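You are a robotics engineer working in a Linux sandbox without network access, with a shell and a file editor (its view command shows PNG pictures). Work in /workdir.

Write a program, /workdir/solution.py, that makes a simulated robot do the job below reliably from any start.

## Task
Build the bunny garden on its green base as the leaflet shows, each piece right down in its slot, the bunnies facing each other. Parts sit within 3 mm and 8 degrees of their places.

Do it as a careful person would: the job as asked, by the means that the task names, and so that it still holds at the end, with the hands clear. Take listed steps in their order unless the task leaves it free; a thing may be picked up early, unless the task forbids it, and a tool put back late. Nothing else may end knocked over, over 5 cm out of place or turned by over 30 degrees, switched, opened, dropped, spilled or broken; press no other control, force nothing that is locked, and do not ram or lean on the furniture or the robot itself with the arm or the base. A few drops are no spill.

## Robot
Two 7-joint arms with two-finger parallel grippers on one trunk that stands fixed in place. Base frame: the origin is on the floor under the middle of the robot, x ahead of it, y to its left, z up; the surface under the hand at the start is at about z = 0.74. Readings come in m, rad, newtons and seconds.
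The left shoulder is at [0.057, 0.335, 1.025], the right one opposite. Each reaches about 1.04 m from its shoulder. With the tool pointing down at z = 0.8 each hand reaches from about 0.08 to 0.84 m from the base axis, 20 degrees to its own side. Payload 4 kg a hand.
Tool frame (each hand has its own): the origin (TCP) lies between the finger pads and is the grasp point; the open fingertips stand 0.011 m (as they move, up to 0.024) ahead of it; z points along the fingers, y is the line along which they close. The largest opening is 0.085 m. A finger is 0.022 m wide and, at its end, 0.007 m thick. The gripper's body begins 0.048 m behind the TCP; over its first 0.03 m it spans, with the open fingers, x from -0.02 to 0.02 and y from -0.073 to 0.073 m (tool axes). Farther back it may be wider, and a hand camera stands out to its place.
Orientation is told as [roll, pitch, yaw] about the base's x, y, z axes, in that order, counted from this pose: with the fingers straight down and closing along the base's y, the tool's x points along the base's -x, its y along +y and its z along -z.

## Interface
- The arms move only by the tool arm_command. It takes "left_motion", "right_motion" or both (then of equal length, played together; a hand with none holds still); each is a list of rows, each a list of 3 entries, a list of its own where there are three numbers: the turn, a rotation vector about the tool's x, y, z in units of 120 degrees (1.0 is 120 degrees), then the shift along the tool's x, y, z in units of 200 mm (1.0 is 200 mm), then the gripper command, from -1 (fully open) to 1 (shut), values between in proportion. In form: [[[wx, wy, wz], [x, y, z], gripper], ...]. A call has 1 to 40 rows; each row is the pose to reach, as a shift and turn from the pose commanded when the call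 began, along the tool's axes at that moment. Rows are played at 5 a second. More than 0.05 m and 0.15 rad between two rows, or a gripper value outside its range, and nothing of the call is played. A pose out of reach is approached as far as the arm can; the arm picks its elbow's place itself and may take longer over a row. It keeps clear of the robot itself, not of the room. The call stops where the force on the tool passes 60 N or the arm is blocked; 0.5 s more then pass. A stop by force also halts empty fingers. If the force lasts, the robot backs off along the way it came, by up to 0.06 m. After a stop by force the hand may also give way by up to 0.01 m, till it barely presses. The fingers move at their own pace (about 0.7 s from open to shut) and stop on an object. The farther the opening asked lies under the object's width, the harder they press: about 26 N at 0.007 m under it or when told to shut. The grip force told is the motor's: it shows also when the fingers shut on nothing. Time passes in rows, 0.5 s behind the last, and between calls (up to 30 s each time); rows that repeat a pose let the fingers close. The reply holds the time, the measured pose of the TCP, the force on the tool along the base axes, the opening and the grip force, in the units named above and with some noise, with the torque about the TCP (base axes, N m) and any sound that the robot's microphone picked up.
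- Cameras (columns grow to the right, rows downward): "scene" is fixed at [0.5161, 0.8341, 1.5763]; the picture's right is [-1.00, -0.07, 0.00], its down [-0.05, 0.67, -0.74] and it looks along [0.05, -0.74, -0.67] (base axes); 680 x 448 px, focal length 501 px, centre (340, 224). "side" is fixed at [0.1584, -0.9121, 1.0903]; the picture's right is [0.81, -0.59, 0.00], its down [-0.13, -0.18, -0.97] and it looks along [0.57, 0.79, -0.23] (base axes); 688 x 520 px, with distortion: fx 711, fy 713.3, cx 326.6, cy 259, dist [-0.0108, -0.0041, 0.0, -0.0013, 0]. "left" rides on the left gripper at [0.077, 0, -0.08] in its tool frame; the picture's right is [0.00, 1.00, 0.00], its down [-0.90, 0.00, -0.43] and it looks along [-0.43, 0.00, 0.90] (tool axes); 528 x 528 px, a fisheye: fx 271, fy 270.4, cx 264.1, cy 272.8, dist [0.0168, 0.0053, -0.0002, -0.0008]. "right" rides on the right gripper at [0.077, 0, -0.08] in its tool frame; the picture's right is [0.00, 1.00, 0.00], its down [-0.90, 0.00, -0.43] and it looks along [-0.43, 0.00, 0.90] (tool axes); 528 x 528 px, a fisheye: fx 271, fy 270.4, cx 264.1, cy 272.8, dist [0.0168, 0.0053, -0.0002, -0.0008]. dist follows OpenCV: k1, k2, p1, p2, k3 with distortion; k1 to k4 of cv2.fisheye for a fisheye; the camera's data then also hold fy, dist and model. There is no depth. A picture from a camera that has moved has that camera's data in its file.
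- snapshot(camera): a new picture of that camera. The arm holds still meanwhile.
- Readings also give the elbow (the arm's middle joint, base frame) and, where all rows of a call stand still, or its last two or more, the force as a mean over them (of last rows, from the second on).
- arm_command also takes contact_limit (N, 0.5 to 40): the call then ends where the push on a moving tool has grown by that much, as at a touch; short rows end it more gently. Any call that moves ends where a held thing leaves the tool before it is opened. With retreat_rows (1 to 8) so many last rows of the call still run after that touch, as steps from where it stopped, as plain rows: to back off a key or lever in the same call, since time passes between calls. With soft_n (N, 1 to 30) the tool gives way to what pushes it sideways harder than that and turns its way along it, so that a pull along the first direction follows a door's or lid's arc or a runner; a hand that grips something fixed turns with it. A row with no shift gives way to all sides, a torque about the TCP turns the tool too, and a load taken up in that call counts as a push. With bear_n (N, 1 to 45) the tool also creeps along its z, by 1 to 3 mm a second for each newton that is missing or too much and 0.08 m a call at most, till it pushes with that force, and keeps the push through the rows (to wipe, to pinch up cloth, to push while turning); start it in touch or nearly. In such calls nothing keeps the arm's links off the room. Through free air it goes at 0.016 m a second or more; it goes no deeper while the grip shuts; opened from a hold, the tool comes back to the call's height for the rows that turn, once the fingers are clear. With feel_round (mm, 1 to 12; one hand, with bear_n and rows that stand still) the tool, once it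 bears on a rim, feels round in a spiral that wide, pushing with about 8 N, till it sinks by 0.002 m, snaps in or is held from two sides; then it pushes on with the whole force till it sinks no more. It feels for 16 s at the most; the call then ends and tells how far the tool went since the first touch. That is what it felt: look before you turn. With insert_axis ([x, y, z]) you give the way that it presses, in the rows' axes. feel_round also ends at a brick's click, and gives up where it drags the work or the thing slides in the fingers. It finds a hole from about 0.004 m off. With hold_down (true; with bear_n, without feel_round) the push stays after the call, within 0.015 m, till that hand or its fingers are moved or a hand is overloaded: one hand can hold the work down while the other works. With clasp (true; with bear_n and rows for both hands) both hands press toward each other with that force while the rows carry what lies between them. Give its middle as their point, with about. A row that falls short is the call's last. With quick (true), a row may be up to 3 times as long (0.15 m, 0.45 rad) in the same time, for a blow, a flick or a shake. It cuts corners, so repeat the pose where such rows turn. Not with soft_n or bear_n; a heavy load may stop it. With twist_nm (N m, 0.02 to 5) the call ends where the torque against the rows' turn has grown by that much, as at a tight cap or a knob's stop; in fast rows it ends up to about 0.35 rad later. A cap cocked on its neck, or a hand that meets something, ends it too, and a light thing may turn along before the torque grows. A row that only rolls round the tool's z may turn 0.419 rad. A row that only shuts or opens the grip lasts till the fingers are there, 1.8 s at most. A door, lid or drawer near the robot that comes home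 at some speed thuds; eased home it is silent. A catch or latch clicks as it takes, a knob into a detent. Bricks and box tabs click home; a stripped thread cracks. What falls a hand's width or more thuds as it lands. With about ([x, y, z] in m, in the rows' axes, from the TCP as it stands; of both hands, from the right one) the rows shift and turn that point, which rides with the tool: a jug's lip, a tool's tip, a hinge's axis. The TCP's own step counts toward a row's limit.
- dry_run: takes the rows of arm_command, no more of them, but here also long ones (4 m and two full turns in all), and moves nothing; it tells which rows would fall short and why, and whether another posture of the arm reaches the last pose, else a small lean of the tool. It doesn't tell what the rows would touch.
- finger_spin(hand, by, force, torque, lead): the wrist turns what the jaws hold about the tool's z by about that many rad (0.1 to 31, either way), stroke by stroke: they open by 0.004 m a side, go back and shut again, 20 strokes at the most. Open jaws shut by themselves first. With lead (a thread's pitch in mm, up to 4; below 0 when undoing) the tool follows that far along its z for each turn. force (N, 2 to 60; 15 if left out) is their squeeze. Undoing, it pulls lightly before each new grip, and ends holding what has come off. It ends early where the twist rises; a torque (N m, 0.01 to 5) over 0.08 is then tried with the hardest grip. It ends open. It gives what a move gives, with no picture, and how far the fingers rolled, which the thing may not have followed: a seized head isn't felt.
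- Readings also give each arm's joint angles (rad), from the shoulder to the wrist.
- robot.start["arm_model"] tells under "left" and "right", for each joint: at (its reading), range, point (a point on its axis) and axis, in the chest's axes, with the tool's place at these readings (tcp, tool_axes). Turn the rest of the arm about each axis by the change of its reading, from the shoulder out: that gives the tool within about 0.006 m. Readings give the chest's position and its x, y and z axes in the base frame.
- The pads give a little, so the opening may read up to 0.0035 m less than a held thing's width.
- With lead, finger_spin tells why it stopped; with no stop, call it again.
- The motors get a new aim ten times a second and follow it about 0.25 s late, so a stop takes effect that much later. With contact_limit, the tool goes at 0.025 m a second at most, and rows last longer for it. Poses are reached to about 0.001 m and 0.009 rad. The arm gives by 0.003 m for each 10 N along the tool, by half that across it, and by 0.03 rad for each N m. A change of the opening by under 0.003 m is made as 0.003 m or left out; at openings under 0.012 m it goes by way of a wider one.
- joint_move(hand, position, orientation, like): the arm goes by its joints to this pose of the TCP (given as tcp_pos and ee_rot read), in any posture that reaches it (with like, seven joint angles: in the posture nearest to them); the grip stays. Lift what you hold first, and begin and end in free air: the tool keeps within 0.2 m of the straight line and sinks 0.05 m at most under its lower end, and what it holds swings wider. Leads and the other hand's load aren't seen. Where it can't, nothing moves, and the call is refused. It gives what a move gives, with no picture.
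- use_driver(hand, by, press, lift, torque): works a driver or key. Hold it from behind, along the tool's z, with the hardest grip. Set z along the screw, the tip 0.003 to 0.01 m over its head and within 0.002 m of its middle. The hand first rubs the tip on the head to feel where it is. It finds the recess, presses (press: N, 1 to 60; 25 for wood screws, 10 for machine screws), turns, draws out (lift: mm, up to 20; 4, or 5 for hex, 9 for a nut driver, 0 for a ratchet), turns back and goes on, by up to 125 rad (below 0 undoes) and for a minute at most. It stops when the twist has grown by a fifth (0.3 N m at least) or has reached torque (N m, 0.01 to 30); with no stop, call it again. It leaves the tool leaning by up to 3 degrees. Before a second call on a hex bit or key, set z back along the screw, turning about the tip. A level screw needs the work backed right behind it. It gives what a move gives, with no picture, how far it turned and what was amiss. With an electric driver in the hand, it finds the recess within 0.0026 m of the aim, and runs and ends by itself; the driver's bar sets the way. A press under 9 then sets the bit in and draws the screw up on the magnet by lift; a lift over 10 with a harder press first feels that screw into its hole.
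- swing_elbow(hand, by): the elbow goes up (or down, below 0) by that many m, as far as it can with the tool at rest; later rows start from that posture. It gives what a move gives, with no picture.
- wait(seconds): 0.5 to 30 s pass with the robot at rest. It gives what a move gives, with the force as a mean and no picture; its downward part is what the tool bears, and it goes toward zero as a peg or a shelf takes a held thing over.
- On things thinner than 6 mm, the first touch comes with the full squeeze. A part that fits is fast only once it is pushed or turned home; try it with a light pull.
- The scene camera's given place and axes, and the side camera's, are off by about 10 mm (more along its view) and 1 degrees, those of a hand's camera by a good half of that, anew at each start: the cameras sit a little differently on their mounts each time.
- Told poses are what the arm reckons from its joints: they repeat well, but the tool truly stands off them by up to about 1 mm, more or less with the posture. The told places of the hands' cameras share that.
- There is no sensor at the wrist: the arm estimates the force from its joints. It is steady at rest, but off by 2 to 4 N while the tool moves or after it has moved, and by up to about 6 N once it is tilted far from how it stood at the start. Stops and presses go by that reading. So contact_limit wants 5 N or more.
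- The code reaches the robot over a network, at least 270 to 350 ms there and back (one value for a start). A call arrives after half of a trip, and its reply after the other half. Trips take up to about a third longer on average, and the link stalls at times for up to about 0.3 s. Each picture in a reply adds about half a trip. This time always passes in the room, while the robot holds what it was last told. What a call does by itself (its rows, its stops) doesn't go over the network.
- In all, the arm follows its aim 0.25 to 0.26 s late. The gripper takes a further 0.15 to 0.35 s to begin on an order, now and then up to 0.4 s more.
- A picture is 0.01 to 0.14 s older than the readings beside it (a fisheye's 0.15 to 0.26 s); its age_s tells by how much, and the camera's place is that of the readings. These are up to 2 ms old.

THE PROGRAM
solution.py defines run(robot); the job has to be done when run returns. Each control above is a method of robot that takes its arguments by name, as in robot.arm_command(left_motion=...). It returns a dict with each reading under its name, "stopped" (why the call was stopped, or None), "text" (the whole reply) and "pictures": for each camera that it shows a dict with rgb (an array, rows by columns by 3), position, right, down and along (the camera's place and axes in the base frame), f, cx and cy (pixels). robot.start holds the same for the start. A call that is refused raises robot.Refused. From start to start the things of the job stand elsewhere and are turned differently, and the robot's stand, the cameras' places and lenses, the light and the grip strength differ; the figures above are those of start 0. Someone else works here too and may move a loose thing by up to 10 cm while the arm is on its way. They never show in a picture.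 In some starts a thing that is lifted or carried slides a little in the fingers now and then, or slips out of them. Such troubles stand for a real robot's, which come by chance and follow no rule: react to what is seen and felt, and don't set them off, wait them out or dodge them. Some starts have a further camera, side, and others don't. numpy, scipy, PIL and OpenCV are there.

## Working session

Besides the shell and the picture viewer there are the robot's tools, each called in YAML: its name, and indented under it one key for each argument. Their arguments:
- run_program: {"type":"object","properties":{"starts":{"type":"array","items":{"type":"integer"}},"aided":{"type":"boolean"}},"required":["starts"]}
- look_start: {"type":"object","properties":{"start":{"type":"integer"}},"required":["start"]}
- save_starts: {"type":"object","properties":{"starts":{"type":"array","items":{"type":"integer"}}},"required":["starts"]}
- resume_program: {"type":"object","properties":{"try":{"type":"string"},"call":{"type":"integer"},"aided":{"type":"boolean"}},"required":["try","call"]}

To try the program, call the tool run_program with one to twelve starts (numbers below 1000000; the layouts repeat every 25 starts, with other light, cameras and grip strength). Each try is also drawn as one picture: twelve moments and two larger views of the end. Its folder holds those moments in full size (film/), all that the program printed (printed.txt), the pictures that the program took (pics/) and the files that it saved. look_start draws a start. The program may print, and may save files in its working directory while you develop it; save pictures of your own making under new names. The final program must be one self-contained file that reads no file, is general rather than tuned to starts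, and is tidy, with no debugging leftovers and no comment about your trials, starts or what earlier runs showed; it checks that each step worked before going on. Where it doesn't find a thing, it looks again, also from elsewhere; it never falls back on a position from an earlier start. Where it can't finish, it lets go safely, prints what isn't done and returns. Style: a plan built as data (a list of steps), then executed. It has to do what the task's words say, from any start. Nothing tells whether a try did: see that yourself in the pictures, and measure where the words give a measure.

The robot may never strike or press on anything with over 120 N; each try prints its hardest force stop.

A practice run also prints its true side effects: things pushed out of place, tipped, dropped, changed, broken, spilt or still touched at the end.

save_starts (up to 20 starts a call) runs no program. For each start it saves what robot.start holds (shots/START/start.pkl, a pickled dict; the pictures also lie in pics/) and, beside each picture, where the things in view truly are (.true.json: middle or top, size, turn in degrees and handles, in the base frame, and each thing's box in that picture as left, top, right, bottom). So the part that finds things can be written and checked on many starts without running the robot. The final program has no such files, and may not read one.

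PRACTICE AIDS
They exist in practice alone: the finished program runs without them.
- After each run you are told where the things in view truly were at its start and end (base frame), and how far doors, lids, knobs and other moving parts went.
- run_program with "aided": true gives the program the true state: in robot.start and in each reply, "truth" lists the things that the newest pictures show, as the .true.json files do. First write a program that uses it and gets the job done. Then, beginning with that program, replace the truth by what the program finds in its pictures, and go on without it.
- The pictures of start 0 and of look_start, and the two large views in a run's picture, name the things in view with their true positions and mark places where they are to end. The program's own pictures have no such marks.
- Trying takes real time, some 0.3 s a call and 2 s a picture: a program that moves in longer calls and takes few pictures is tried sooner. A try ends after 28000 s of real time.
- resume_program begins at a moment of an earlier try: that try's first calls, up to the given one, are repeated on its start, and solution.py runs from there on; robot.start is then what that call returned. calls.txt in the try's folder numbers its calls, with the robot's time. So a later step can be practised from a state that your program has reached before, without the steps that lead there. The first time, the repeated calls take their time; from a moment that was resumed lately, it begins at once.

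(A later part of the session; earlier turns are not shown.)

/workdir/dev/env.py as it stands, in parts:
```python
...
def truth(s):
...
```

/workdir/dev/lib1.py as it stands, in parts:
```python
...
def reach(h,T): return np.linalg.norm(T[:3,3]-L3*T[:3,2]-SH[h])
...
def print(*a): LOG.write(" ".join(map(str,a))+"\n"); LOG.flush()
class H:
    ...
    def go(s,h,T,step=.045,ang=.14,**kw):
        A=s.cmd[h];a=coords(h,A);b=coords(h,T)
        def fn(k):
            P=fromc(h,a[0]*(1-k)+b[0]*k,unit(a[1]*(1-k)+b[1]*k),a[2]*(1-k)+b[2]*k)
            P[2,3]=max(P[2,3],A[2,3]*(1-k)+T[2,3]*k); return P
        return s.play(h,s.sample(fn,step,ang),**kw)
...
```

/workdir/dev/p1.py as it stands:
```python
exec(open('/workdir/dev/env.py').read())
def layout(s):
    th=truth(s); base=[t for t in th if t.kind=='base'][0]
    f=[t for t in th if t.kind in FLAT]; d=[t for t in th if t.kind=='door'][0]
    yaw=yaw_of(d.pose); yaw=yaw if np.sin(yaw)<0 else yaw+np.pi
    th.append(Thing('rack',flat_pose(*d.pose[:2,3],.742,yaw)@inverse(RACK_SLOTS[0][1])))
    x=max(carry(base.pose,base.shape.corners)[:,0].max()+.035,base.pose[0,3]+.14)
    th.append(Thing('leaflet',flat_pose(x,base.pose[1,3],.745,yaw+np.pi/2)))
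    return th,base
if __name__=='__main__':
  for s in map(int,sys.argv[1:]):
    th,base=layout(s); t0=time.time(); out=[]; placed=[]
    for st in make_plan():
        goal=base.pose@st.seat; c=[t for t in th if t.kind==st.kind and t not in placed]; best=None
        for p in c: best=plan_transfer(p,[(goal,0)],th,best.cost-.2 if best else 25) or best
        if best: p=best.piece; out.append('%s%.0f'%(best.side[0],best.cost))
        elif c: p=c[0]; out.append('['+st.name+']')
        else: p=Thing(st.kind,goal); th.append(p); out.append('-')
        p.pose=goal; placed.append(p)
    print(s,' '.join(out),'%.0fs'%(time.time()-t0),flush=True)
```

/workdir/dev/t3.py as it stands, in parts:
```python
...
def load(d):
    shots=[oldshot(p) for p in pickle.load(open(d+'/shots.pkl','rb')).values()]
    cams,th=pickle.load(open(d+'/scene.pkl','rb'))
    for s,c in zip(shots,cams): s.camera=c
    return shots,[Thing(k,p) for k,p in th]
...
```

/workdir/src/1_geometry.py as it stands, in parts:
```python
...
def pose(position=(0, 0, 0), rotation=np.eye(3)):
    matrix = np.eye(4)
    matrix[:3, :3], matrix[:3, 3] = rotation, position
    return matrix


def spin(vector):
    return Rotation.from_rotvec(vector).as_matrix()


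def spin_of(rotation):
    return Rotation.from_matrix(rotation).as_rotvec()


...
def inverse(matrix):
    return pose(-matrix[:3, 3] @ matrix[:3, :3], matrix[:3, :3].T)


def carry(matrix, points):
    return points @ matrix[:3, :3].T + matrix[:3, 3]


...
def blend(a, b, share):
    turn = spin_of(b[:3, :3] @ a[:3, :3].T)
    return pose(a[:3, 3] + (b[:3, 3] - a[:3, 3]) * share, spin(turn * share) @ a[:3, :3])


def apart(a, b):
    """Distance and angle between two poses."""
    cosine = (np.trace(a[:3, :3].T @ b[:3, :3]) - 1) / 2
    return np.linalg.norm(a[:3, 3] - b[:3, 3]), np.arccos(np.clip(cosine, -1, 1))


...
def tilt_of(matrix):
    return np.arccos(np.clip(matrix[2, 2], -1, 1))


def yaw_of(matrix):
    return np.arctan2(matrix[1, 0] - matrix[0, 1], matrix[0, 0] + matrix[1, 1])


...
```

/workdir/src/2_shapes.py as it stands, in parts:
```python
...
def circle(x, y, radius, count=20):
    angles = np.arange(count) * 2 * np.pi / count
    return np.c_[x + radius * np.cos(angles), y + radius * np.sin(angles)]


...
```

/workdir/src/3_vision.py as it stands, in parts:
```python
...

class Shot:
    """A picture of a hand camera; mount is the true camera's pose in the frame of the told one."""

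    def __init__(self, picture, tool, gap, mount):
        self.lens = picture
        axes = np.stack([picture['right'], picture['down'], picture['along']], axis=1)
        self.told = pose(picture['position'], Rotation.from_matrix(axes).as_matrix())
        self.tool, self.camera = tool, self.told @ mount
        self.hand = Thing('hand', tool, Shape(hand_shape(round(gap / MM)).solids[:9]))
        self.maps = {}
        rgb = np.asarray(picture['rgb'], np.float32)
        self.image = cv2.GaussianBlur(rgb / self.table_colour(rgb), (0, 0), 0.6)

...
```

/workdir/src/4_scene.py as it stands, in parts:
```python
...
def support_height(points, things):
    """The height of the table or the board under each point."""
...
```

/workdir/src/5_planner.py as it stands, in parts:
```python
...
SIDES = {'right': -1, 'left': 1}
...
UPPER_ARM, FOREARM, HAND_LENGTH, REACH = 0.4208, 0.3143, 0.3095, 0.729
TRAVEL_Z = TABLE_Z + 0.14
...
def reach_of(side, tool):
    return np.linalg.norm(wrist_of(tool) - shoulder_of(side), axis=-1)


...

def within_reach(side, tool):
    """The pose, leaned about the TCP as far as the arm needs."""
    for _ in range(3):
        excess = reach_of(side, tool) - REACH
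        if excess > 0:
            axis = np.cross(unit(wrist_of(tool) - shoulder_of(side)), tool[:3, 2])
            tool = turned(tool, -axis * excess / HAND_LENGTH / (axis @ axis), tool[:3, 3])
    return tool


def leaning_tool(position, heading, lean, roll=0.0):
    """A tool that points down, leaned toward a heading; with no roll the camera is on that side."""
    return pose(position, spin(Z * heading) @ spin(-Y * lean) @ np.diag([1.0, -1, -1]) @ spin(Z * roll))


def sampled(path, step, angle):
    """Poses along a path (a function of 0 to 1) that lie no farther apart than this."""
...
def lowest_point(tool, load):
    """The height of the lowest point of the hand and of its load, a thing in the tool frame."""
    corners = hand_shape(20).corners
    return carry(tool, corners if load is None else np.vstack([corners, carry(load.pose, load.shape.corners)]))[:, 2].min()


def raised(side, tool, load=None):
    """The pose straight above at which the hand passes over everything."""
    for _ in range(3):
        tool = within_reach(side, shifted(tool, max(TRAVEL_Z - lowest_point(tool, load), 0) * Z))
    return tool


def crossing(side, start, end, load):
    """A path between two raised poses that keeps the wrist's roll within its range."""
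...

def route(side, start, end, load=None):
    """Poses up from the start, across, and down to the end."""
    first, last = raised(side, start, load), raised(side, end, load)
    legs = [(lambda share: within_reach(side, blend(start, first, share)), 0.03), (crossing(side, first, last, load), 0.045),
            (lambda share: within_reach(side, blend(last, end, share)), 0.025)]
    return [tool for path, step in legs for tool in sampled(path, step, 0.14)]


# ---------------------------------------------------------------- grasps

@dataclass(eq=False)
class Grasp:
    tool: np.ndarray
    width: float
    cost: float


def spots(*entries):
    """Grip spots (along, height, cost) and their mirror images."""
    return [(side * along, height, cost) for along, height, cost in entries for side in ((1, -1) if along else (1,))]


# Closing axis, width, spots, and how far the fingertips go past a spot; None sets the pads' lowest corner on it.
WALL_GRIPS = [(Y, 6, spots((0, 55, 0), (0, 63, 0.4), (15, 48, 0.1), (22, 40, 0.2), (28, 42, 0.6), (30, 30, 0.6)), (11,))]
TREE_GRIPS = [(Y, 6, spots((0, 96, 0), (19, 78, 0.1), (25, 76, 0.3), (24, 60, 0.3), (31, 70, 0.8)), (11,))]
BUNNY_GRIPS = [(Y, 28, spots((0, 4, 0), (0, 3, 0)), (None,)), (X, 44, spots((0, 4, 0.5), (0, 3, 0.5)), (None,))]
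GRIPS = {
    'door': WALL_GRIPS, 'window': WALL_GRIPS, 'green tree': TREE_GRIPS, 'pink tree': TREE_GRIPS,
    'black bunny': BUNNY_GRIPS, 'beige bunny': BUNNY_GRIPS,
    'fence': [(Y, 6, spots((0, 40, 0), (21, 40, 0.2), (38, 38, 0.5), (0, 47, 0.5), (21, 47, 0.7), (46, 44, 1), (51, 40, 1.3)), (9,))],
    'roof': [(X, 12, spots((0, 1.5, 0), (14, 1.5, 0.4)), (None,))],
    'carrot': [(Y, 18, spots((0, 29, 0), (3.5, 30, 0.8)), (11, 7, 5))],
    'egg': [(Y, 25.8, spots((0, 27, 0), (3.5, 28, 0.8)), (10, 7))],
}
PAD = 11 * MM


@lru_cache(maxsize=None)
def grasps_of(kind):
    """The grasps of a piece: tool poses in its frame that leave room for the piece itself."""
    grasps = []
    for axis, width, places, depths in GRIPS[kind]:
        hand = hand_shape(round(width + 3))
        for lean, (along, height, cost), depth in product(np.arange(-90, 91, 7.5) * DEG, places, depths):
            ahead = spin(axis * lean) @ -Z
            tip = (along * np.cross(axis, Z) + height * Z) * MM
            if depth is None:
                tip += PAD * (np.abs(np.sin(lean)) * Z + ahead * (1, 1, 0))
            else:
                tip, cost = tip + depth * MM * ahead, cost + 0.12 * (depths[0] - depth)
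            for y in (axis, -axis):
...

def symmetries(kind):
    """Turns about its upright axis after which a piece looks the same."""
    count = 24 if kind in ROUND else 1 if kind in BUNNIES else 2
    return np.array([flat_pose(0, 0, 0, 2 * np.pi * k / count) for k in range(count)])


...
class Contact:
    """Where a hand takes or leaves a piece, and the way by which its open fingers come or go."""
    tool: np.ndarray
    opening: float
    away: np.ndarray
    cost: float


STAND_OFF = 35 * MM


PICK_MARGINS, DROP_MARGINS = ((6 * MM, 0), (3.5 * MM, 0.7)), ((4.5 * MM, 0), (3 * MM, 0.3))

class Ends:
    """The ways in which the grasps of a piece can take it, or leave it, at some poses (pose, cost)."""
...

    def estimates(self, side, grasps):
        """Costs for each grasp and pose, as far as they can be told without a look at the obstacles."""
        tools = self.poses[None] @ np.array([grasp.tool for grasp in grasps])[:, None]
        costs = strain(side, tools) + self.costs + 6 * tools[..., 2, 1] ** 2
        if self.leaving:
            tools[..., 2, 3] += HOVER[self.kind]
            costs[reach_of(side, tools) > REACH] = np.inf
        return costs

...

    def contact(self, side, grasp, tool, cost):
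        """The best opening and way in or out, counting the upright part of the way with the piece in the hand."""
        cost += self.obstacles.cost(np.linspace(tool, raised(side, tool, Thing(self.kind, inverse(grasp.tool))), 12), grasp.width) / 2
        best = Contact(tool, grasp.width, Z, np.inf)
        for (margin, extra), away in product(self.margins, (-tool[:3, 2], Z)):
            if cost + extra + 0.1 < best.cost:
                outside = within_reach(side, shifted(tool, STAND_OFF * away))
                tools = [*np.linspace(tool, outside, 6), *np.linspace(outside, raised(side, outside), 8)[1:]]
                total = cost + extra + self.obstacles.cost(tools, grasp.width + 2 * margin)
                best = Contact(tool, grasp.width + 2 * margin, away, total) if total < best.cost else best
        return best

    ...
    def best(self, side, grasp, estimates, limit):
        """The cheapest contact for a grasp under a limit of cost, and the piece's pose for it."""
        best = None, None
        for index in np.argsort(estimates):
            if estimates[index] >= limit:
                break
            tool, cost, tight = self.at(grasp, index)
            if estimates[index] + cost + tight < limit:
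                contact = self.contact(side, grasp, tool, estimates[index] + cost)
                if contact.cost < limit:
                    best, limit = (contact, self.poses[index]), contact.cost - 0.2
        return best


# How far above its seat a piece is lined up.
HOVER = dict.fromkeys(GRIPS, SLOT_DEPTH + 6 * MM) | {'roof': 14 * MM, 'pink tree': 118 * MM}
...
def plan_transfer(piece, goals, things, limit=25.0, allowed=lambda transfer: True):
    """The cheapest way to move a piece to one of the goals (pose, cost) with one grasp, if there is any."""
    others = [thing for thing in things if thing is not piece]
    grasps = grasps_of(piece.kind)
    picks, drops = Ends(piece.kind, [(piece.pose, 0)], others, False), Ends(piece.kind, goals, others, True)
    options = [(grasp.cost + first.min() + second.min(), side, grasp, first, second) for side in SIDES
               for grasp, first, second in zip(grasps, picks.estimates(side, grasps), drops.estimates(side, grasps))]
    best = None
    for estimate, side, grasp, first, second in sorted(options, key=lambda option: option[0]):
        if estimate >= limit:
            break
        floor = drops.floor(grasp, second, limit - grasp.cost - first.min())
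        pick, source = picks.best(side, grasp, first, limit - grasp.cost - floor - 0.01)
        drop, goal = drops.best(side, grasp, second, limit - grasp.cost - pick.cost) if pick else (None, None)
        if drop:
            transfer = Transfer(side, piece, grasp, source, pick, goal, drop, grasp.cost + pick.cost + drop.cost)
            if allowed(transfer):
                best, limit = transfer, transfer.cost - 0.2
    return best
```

```bash
cd /workdir && (timeout 550 python3 dev/p1.py 6 7 8 9 10 12 13 14 15 > /tmp/a.txt 2>&1 & timeout 550 python3 dev/p1.py 16 17 18 19 20 21 22 23 24 > /tmp/b.txt 2>&1; wait); cat /tmp/a.txt /tmp/b.txt; python3 - <<'E'
exec(open('/workdir/dev/env.py').read())
for s in range(25):
    th=truth(s); g=lambda k:[t for t in th if t.kind==k][0]
    print(s,'base',g('base').pose[:2,3].round(2),round(yaw_of(g('base').pose)/DEG),'pink',g('pink tree').pose[:2,3].round(2),'blk',g('black bunny').pose[:2,3].round(2),round(yaw_of(g('black bunny').pose)/DEG),'bg',g('beige bunny').pose[:2,3].round(2),round(yaw_of(g('beige bunny').pose)/DEG))
E
```

```text
6 r0 r2 r0 l0 l1 - r5 [beige bunny] l5 l1 [left fence] l1 l0 r2 r0 r0 13s
7 l0 l1 r0 l0 l1 - r4 r3 l5 l2 l1 l4 r0 r2 r0 l0 14s
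8 l0 r3 r0 l0 [pink tree] - [black bunny] r3 l6 l1 l1 [right fence] r0 r2 r0 r0 13s
9 l0 r2 r2 l0 l0 - r3 r3 l9 l1 l1 l1 r0 l2 r0 r0 10s
10 l0 l1 r2 l0 l0 - l3 r4 l5 l1 l1 l1 l0 l3 l0 r0 11s
12 l0 l1 r0 l0 l0 - r3 r7 l5 l1 l1 l1 r0 r3 r0 r1 20s
13 l0 l3 r0 l0 r1 - r3 r3 l5 l1 l1 l6 r0 r2 r0 r0 12s
14 l0 r2 r0 l0 l0 - [black bunny] r4 l5 l1 [left fence] l1 l0 l3 l0 r0 9s
15 r0 l2 r0 l0 l0 - r3 r3 l5 l1 l1 l1 r0 r2 r0 r0 13s
16 l0 r5 [roof] l0 l1 - r4 [beige bunny] l8 l1 l1 l1 r0 l2 r0 r0 14s
17 l0 l1 r0 l0 l0 - r3 r3 l5 l1 l1 l4 l0 r2 r0 r0 13s
18 r0 r2 r1 l0 l1 - r4 r9 l5 l1 [left fence] l1 r0 r3 r0 r0 14s
19 l0 l2 r0 l0 l0 - r3 r4 l5 l1 l1 l1 l0 r2 r0 r4 18s
20 l0 r1 r0 l0 [pink tree] - [black bunny] r3 l5 l1 [left fence] [right fence] l1 r3 r1 r0 9s
21 l0 r4 r0 l0 l0 - r3 r3 l8 l1 l1 l1 r0 l2 r0 r0 13s
22 l0 r2 r0 l0 l1 - r4 r3 l8 r2 l1 l1 r0 l2 r0 r0 11s
23 l0 r2 r0 l0 l1 - [black bunny] r3 l5 l1 [left fence] l1 l0 l2 l0 l0 8s
24 l0 r6 r1 l0 l0 - r3 [beige bunny] l6 l1 l1 l1 l0 l2 r0 r0 15s
0 base [ 0.67 -0.07] 170 pink [0.8 0.1] blk [ 0.61 -0.33] 156 bg [ 0.78 -0.3 ] -82
1 base [ 0.63 -0.06] -95 pink [0.72 0.14] blk [ 0.62 -0.33] -112 bg [ 0.73 -0.31] 1
2 base [ 0.68 -0.  ] -95 pink [0.71 0.21] blk [ 0.58 -0.16] 166 bg [ 0.65 -0.19] 132
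3 base [0.68 0.  ] -85 pink [0.71 0.21] blk [ 0.63 -0.23] -168 bg [ 0.7  -0.24] -117
4 base [ 0.68 -0.02] -86 pink [0.7  0.18] blk [ 0.63 -0.3 ] -3 bg [ 0.71 -0.26] 81
5 base [ 0.65 -0.02] -175 pink [0.76 0.21] blk [ 0.66 -0.19] -62 bg [ 0.72 -0.25] 25
6 base [ 0.64 -0.07] 172 pink [0.75 0.12] blk [ 0.61 -0.24] 128 bg [ 0.71 -0.22] 175
7 base [0.63 0.02] -2 pink [0.72 0.24] blk [ 0.61 -0.17] -96 bg [ 0.68 -0.14] 68
8 base [ 0.64 -0.03] -32 pink [0.73 0.18] blk [ 0.55 -0.11] 7 bg [ 0.7  -0.24] -44
9 base [0.68 0.07] -90 pink [0.71 0.27] blk [ 0.65 -0.12] 162 bg [ 0.75 -0.15] -31
10 base [0.63 0.13] -167 pink [0.69 0.32] blk [ 0.65 -0.14] 86 bg [ 0.71 -0.16] -91
11 base [ 0.75 -0.1 ] -92 pink [0.77 0.1 ] blk [ 0.7  -0.35] 115 bg [ 0.75 -0.29] 68
12 base [0.6  0.07] 11 pink [0.69 0.31] blk [ 0.65 -0.08] -78 bg [ 0.72 -0.12] -85
13 base [ 0.61 -0.13] 16 pink [0.75 0.07] blk [ 0.65 -0.32] -86 bg [ 0.69 -0.36] -94
14 base [0.64 0.08] 168 pink [0.72 0.3 ] blk [ 0.68 -0.15] 173 bg [ 0.74 -0.12] 132
15 base [ 0.6  -0.04] -174 pink [0.7  0.17] blk [ 0.66 -0.31] -59 bg [ 0.69 -0.22] 100
16 base [ 0.68 -0.03] -79 pink [0.75 0.18] blk [ 0.72 -0.25] -84 bg [ 0.79 -0.19] -162
17 base [ 0.61 -0.01] 3 pink [0.7  0.22] blk [ 0.58 -0.21] 63 bg [ 0.68 -0.18] 41
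18 base [ 0.62 -0.1 ] 92 pink [0.73 0.1 ] blk [ 0.59 -0.29] 146 bg [ 0.7  -0.33] -93
19 base [ 0.61 -0.03] -162 pink [0.7 0.2] blk [ 0.62 -0.22] 31 bg [ 0.64 -0.3 ] -108
20 base [ 0.68 -0.06] 155 pink [0.79 0.14] blk [ 0.62 -0.23] -32 bg [ 0.73 -0.24] 30
21 base [0.64 0.01] -81 pink [0.7  0.22] blk [ 0.69 -0.24] 49 bg [ 0.76 -0.26] 132
22 base [ 0.68 -0.02] -90 pink [0.73 0.21] blk [ 0.6  -0.28] 10 bg [ 0.71 -0.22] -91
23 base [0.66 0.02] 165 pink [0.76 0.22] blk [ 0.69 -0.21] -93 bg [ 0.75 -0.21] 142
24 base [0.63 0.07] -91 pink [0.71 0.27] blk [ 0.62 -0.22] 137 bg [ 0.71 -0.1 ] -174
```

```bash
cd /workdir && python3 - <<'E'
s=open('src/5_planner.py').read()
s=s.replace("(X, 44, spots((0, 4, 0.5), (0, 3, 0.5)), (None,))]","""
               (X, 44, spots((0, 4, 0.4), (4, 4, 0.5), (7, 4, 1)), (None,))]""").replace("(0, 3, 0)), (None,)), \n","(0, 3, 0.2)), (None,)),\n")
s=s.replace('''def symmetries(kind):
''','''def leanings(kind, place, most):
    """A pose with its cost, and for an upright flat piece also the leans that the play of a slot allows."""
    leans = range(-most, most + 1, 2) if kind in FLAT and kind != 'pink tree' or most > 4 and kind in FLAT else [0]
    return [(place @ pose((0, 0, 0), spin(X * lean * DEG)), 0.4 * abs(lean) + 0.08 * lean ** 2) for lean in leans]


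def symmetries(kind):
''')
s=s.replace("Ends(piece.kind, [(piece.pose, 0)], others, False)","Ends(piece.kind, leanings(piece.kind, piece.pose, 6), others, False)")
open('src/5_planner.py','w').write(s)
s=open('dev/p1.py').read()
s=s.replace("[(goal,0)]","leanings(st.kind,goal,4)")
s=s.replace("elif c: p=c[0]; out.append('['+st.name+']')","""elif c:
            p=c[0]; o=[t for t in th if t is not p]; G=grasps_of(p.kind); n=[]
            for E in (Ends(p.kind,leanings(p.kind,p.pose,6),o,False),Ends(p.kind,leanings(p.kind,goal,4),o,True)):
                n.append([sum(E.best(sd,g,e,25)[0] is not None for g,e in zip(G,E.estimates(sd,G))) for sd in SIDES])
            out.append('['+st.name+str(n)+']')""")
open('dev/p1.py','w').write(s)
E
(timeout 550 python3 dev/p1.py 0 2 5 6 8 11 > /tmp/a.txt 2>&1 & timeout 550 python3 dev/p1.py 14 16 18 20 23 24 > /tmp/b.txt 2>&1; wait); cat /tmp/a.txt /tmp/b.txt
```

```text
0 l0 l3 r0 l1 l5 - r5 r4 l5 l1 [left fence[[56, 384], [0, 0]]] l5 l0 r2 r1 r0 19s
2 l0 r2 r0 l0 l1 - r3 r3 r8 r1 l1 l1 l0 l2 r0 r0 15s
5 l0 r2 r0 l0 l1 - r4 r2 l5 l1 l1 l1 l0 r2 r0 r2 14s
6 r0 r2 r0 l0 l1 - r4 [beige bunny[[0, 0], [49, 106]]] l5 l1 [left fence[[160, 406], [12, 0]]] l1 l0 r2 r0 r0 27s
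8 l0 r3 r0 l0 r4 - r8 r3 l6 l1 l1 r7 r0 r2 r0 r0 21s
11 r0 r3 r0 r1 l2 - r3 r7 [back left fence[[308, 418], [0, 0]]] [back right fence[[248, 420], [0, 0]]] l1 l4 r0 r3 r0 r0 31s
14 l0 r2 r0 l0 l0 - [black bunny[[144, 18], [0, 63]]] r4 l5 l1 l3 l1 l0 l3 l0 r0 20s
16 l0 r4 [roof[[0, 0], [100, 118]]] l0 l1 - r4 [beige bunny[[6, 0], [71, 96]]] l6 l1 l1 l1 r0 l2 r0 r0 25s
18 r0 r2 r1 l0 l1 - r4 r9 l5 l1 r8 l1 r0 r3 r0 r0 21s
20 l0 r1 r0 l0 l4 - [black bunny[[74, 22], [0, 0]]] r2 l5 l1 [left fence[[22, 376], [8, 0]]] l5 l1 r3 r1 r0 18s
23 l0 r2 r0 l0 l1 - [black bunny[[117, 30], [0, 52]]] r3 l5 l1 [left fence[[18, 396], [0, 0]]] l1 l0 l2 l0 l0 21s
24 l0 r5 r1 l0 l0 - r3 [beige bunny[[35, 9], [98, 88]]] l6 l1 l1 l1 l0 l2 r0 r0 36s
```

```bash
cd /workdir && python3 - <<'E'
s=open('src/5_planner.py').read()
a=s.index("# How far above its seat")
s=s[:a]+'''@dataclass(eq=False)
class Transfer:
    side: str
    piece: Thing
    grasp: Grasp
    pick: Contact
    drop: Contact

    @property
    def cost(self):
        return self.grasp.cost + self.pick.cost + self.drop.cost


def plan_transfer(piece, goals, things, limit, allowed=lambda transfer: True):
    """The cheapest way to move a piece to one of the goals (pose, cost) with one grasp, if there is any."""
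    if not goals:
        return None
    others = [thing for thing in things if thing is not piece]
    grasps = grasps_of(piece.kind)
    sources = leanings(piece.pose, 6 if piece.kind in FLAT and tilt_of(piece.pose) < 5 * DEG else 0)
    picks, drops = Ends(piece.kind, sources, others, False), Ends(piece.kind, goals, others, True)
    options = [(grasp.cost + first.min() + second.min(), side, grasp, first, second) for side in SIDES
               for grasp, first, second in zip(grasps, picks.estimates(side, grasps), drops.estimates(side, grasps))]
    best = None
    for estimate, side, grasp, first, second in sorted(options, key=lambda option: option[0]):
        if estimate >= limit:
            break
        floor = drops.floor(grasp, second, limit - grasp.cost - first.min())
        pick = picks.best(side, grasp, first, limit - grasp.cost - floor - 0.01)
        drop = pick and drops.best(side, grasp, second, limit - grasp.cost - pick.cost)
        if drop and allowed(Transfer(side, piece, grasp, pick, drop)):
            best = Transfer(side, piece, grasp, pick, drop)
            limit = best.cost - 0.2
    return best


def plan_drop(side, grasp, kind, goals, things):
    """The cheapest way to leave a piece that a hand already holds."""
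    drops = goals and Ends(kind, goals, things, True)
    return drops.best(side, grasp, drops.estimates(side, [grasp])[0], HOPELESS) if drops else None


def free_spots(things, area, count):
    """Points on the table or the tray with room all round, within easy reach."""
    points = np.c_[GRID[area > 0.03][::7], np.zeros_like(area[area > 0.03][::7])]
    points[:, 2] = support_height(points, things)
    taken = np.vstack([carry(thing.pose, thing.shape.cloud) for thing in things if thing.kind != 'tray'])
    room = cKDTree(taken[:, :2]).query(points[:, :2])[0]
    for step in circle(0, 0, 0.035, 8):
        room[support_height(points + np.r_[step, 0], things) != points[:, 2]] = 0
    costs = np.hypot(points[:, 0] - 0.6, 0.5 * (np.abs(points[:, 1]) - 0.15)) + 4 * np.maximum(0.08 - room, 0)
    chosen = []
    for point in points[room > 0.04][np.argsort(costs[room > 0.04])]:
        if len(chosen) < count and all(np.linalg.norm(point - other) > 0.09 for other in chosen):
            chosen.append(point)
    return chosen


def resting_places(kind, things, area, rotation=None):
    """Poses at which a piece can be set down meanwhile: upright, or lying with this rotation."""
    if kind in FLAT and rotation is None:
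        slots = [rack.pose @ slot for rack in things if rack.kind == 'rack'
                 for owner, slot in RACK_SLOTS if owner in (kind, 'fence')]
        return [slot for slot in slots if all(apart(slot, thing.pose)[0] > 0.02 for thing in things if thing.kind in FLAT)]
    yaws = [0] if kind in ROUND and rotation is None else np.arange(0, 360, 30) * DEG
    rotation = np.eye(3) if rotation is None else rotation
    low = (SHAPES[kind].corners @ rotation[2]).min()
    return [pose(spot - low * Z, spin(Z * yaw) @ rotation) for spot in free_spots(things, area, 4) for yaw in yaws]


def by_way_of(kind, rests, goals, things):
    """The rests as goals, each with the cost of going on from there."""
    if not rests or not goals:
        return []
    grasps, drops, onward = grasps_of(kind), Ends(kind, goals, things, True), []
    options = [(grasp.cost + row.min(), side, grasp, row) for side in SIDES for grasp, row in zip(grasps, drops.estimates(side, grasps))]
    limits = dict.fromkeys(SIDES, HOPELESS)
    for estimate, side, grasp, row in sorted(options, key=lambda option: option[0]):
        drop = estimate < limits[side] and drops.best(side, grasp, row, limits[side] - grasp.cost)
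        if drop:
            onward.append((side, grasp, grasp.cost + drop.cost))
            limits[side] = min(limits[side], onward[-1][2] + (1 if kind in ROUND else 3))
    costed = []
    for rest in rests:
        picks, limit = Ends(kind, [(rest, 0)], things, False), HOPELESS
        for side, grasp, cost in sorted(onward, key=lambda way: way[2]):
            pick = cost < limit and picks.best(side, grasp, picks.estimates(side, [grasp])[0], limit - cost)
            limit = cost + pick.cost - 0.3 if pick else limit
        costed += [(rest, DETOUR + limit)] if limit < HOPELESS else []
    return costed
'''
s=s.replace('''def leanings(kind, place, most):
    """A pose with its cost, and for an upright flat piece also the leans that the play of a slot allows."""
    leans = range(-most, most + 1, 2) if kind in FLAT and kind != 'pink tree' or most > 4 and kind in FLAT else [0]
    return [(place @ pose((0, 0, 0), spin(X * lean * DEG)), 0.4 * abs(lean) + 0.08 * lean ** 2) for lean in leans]
''','''def leanings(place, most):
    """Poses, with their costs, to which a flat piece may be leaned in the play of its slot."""
    return [(place @ pose((0, 0, 0), spin(X * lean * DEG)), 0.4 * abs(lean) + 0.08 * lean ** 2)
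            for lean in range(-most, most + 1, 2)]
''')
s=s.replace('''    """Where a hand takes or leaves a piece, and the way by which its open fingers come or go."""
    tool''','''    """Where a hand takes or leaves a piece, and the way by which its open fingers come or go."""
    place: np.ndarray
    tool''')
s=s.replace("STAND_OFF = 35 * MM\n\n\n","""STAND_OFF, HOPELESS, DETOUR = 35 * MM, 30.0, 3.0
HOVER = dict.fromkeys(GRIPS, SLOT_DEPTH + 6 * MM) | {'roof': 14 * MM, 'pink tree': 118 * MM}
""")
s=s.replace("def contact(self, side, grasp, tool, cost):","def contact(self, side, grasp, place, tool, cost):")
s=s.replace("best = Contact(tool, grasp.width, Z, np.inf)","best = Contact(place, tool, grasp.width, Z, np.inf)")
s=s.replace("best = Contact(tool, grasp.width + 2 * margin, away, total)","best = Contact(place, tool, grasp.width + 2 * margin, away, total)")
s=s.replace("""        for (margin, extra), away in product(self.margins, (-tool[:3, 2], Z)):
""","""        askew = 0 if self.leaving or self.kind not in FLAT else apart(place @ grasp.tool, self.middle @ grasp.tool)[0]
        for (margin, extra), away in product(self.margins, (-tool[:3, 2], Z)):
""") if 0 else s
s=s.replace('''        """The cheapest contact for a grasp under a limit of cost, and the piece's pose for it."""
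        best = None, None''','''        """The cheapest contact for a grasp under a limit of cost."""
        best = None''')
s=s.replace("self.contact(side, grasp, tool, estimates[index] + cost)","self.contact(side, grasp, self.poses[index], tool, estimates[index] + cost)")
s=s.replace("best, limit = (contact, self.poses[index]), contact.cost - 0.2","best, limit = contact, contact.cost - 0.2")
s=s.replace("""            if cost + extra + 0.1 < best.cost:
""","""            if cost + extra + 0.1 < best.cost:
                if self.kind in FLAT and not self.leaving and tilt_of(place) < 7 * DEG:
                    margin += abs(place[2, 1]) * (grasp.tool[2, 3] - 10 * MM)
""")
s=s.replace("""(14, 1.5, 0.4)), (None,))],""","""(14, 1.5, 0.4)), (None,)), (Y, 66, spots((0, 3, 2)), (8,))],""")
s=s.replace("""    def estimates(self, side, grasps):
        \"\"\"Costs for each grasp and pose, as far as they can be told without a look at the obstacles.\"\"\"
        tools = self.poses[None] @""","""    def estimates(self, side, grasps, moved=np.eye(4)):
        \"\"\"Costs for each grasp and pose, as far as they can be told without a look at the obstacles.\"\"\"
        tools = (moved @ self.poses)[None] @""")
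open('src/5_planner.py','w').write(s)
E
cat > src/6_arms.py <<'E'


# ---------------------------------------------------------------- the arms

OPEN, SHUT = 0.085, 0.0
TOUCH, GUARD = 6.0, 10.0


class Mishap(Exception):
    """Something did not go as planned."""


class Arm:
    """One arm with its gripper and camera; aim is the pose last commanded, load a thing in the tool frame."""

    def __init__(self, robot, side):
        self.robot, self.side, self.reading = robot, side, robot.start
        self.aim, self.opening = self.tool, OPEN
        self.tool_in_camera = inverse(told_camera(robot.start['pictures'][side])) @ self.tool
        self.mount, self.load, self.grasp = np.eye(4), None, None
        self.home = leaning_tool((0.42, 0.47 * SIDES[side], 1.03), 0, 0)

    @property
    def tool(self):
        rotation = Rotation.from_euler('xyz', self.reading[f'{self.side}_ee_rot']).as_matrix()
        return pose(self.reading[f'{self.side}_tcp_pos'], rotation @ np.diag([-1.0, 1, -1]))

    @property
    def gap(self):
        return self.reading[f'{self.side}_finger_gap']

    def rows(self, poses):
        steps = [inverse(self.aim) @ tool for tool in poses]
        grip = float(np.clip(1 - 2 * self.opening / OPEN, -1, 1))
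        return {f'{self.side}_motion': [[(spin_of(step[:3, :3]) / (120 * DEG)).tolist(), (step[:3, 3] / 0.2).tolist(), grip]
                                        for step in steps]}

    def play(self, poses, **options):
        """Moves through the poses, and tells whether the last was reached."""
        for first in range(0, len(poses), 40):
            part = poses[first:first + 40]
            self.reading = self.robot.arm_command(**self.rows(part), **options)
            distance, angle = apart(self.tool, part[-1])
            reached = not self.reading['stopped'] and distance < 5 * MM and angle < 3 * DEG
            self.aim = part[-1] if reached else self.tool
            if self.load and self.gap < self.grasp.width - 4.5 * MM:
                kind, self.load = self.load.kind, None
                raise Mishap(f'the {kind} slipped out of the fingers')
            if not reached:
                return False
        return True

    def line(self, target, step=0.012, **options):
        """Moves straight, so that the measured pose comes to the target."""
        start, end = self.aim, target @ inverse(self.tool) @ self.aim
        return self.play(sampled(lambda share: within_reach(self.side, blend(start, end, share), 0.733), step, 0.07), **options)

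    def rise(self):
        if lowest_point(self.aim, self.load) < TRAVEL_Z - 3 * MM:
            self.line(raised(self.side, self.tool, self.load), 0.022)

    def travel(self, target, opening=None):
        """Goes up, and across to the raised pose over the target."""
        self.rise()
        self.opening = self.opening if opening is None else opening
        end = raised(self.side, target, self.load)
        if not self.play(sampled(crossing(self.side, self.aim, end, self.load), 0.045, 0.14) + [end]):
            raise Mishap('an arm could not go its way')

    def lower(self, target):
        """Comes down among the things, feeling for any touch."""
        if not (self.line(target, 0.005, contact_limit=GUARD) or self.line(target, 0.005, contact_limit=TOUCH)):
            raise Mishap('a hand met something on its way down')

    def grip(self, opening):
        self.opening = opening
        self.play([self.aim] * 2)

    def park(self):
        if apart(self.aim, self.home)[0] > 0.02:
            self.travel(self.home)

    def look(self):
        picture = self.robot.snapshot(camera=self.side)['pictures'][self.side]
        return Shot(picture, told_camera(picture) @ self.tool_in_camera, self.gap, self.mount)

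    def can_follow(self, poses):
        """Whether the robot itself finds these poses within its reach."""
        picked = np.unique(np.linspace(0, len(poses) - 1, 40).round().astype(int))
        return self.robot.dry_run(**self.rows([poses[k] for k in picked]))
E
python3 - <<'E'
s=open('/workdir/src/5_planner.py').read()
s=s.replace("def within_reach(side, tool):","def within_reach(side, tool, reach=REACH):").replace("excess = reach_of(side, tool) - REACH","excess = reach_of(side, tool) - reach")
a=s.index("def route("); b=s.index("# ---------------------------------------------------------------- grasps")
s=s[:a]+s[b:]
open('/workdir/src/5_planner.py','w').write(s)
s=open('/workdir/src/3_vision.py').read()
s=s.replace("""class Shot:
""","""def told_camera(picture):
    axes = np.stack([picture['right'], picture['down'], picture['along']], axis=1)
    return pose(picture['position'], Rotation.from_matrix(axes).as_matrix())


class Shot:
""")
s=s.replace("""        self.lens = picture
        axes = np.stack([picture['right'], picture['down'], picture['along']], axis=1)
        self.told = pose(picture['position'], Rotation.from_matrix(axes).as_matrix())
""","""        self.lens, self.told = picture, told_camera(picture)
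""")
open('/workdir/src/3_vision.py','w').write(s)
E
ls runs/008_start2 runs/008_start2/pics | head -30; head -c 600 runs/008_start2/pics/001*.json; python3 -c "
import pickle;d=pickle.load(open('shots/0/start.pkl','rb'));print(d.keys());print({k:v for k,v in d['pictures']['left'].items() if k!='rgb'})"; head -5 runs/008_start2/calls.txt | cut -c1-200
```

```text
runs/008_start2:
calls.txt
film
film.png
log.txt
pics
printed.txt
scene.pkl
shots.pkl
solution.py

runs/008_start2/pics:
000_left.json
000_left.png
000_right.json
000_right.png
000_scene.json
000_scene.png
000_side.json
000_side.png
005_right.json
005_right.png
007_right.json
007_right.png
010_right.json
010_right.png
012_right.json
012_right.png
015_right.json
015_right.png
dict_keys(['stopped', 'text', 't', 'left_tcp_pos', 'left_ee_rot', 'left_contact_force', 'left_moment', 'left_finger_gap', 'left_grip_force', 'left_joint angles', 'left_elbow', 'right_tcp_pos', 'right_ee_rot', 'right_contact_force', 'right_moment', 'right_finger_gap', 'right_grip_force', 'right_joint angles', 'right_elbow', 'chest position', 'chest axes', 'pictures', 'arm_model'])
{'position': array([0.2544, 0.5484, 1.1356]), 'right': array([-1.1e-03,  1.0e+00,  4.0e-04]), 'down': array([9.027e-01, 7.000e-04, 4.302e-01]), 'along': array([ 4.302e-01,  8.000e-04, -9.027e-01]), 'f': 271.0, 'cx': 264.1, 'cy': 272.8, 'fy': 270.4, 'dist': array([ 0.0168,  0.0053, -0.0002, -0.0008]), 'model': 'fisheye', 'age_s': 0.202}
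1 5.6 s arm_command
2 11.1 s arm_command
3 11.5 s snapshot
4 13.5 s arm_command
5 13.8 s snapshothead: cannot open 'runs/008_start2/pics/001*.json' for reading: No such file or directory
```

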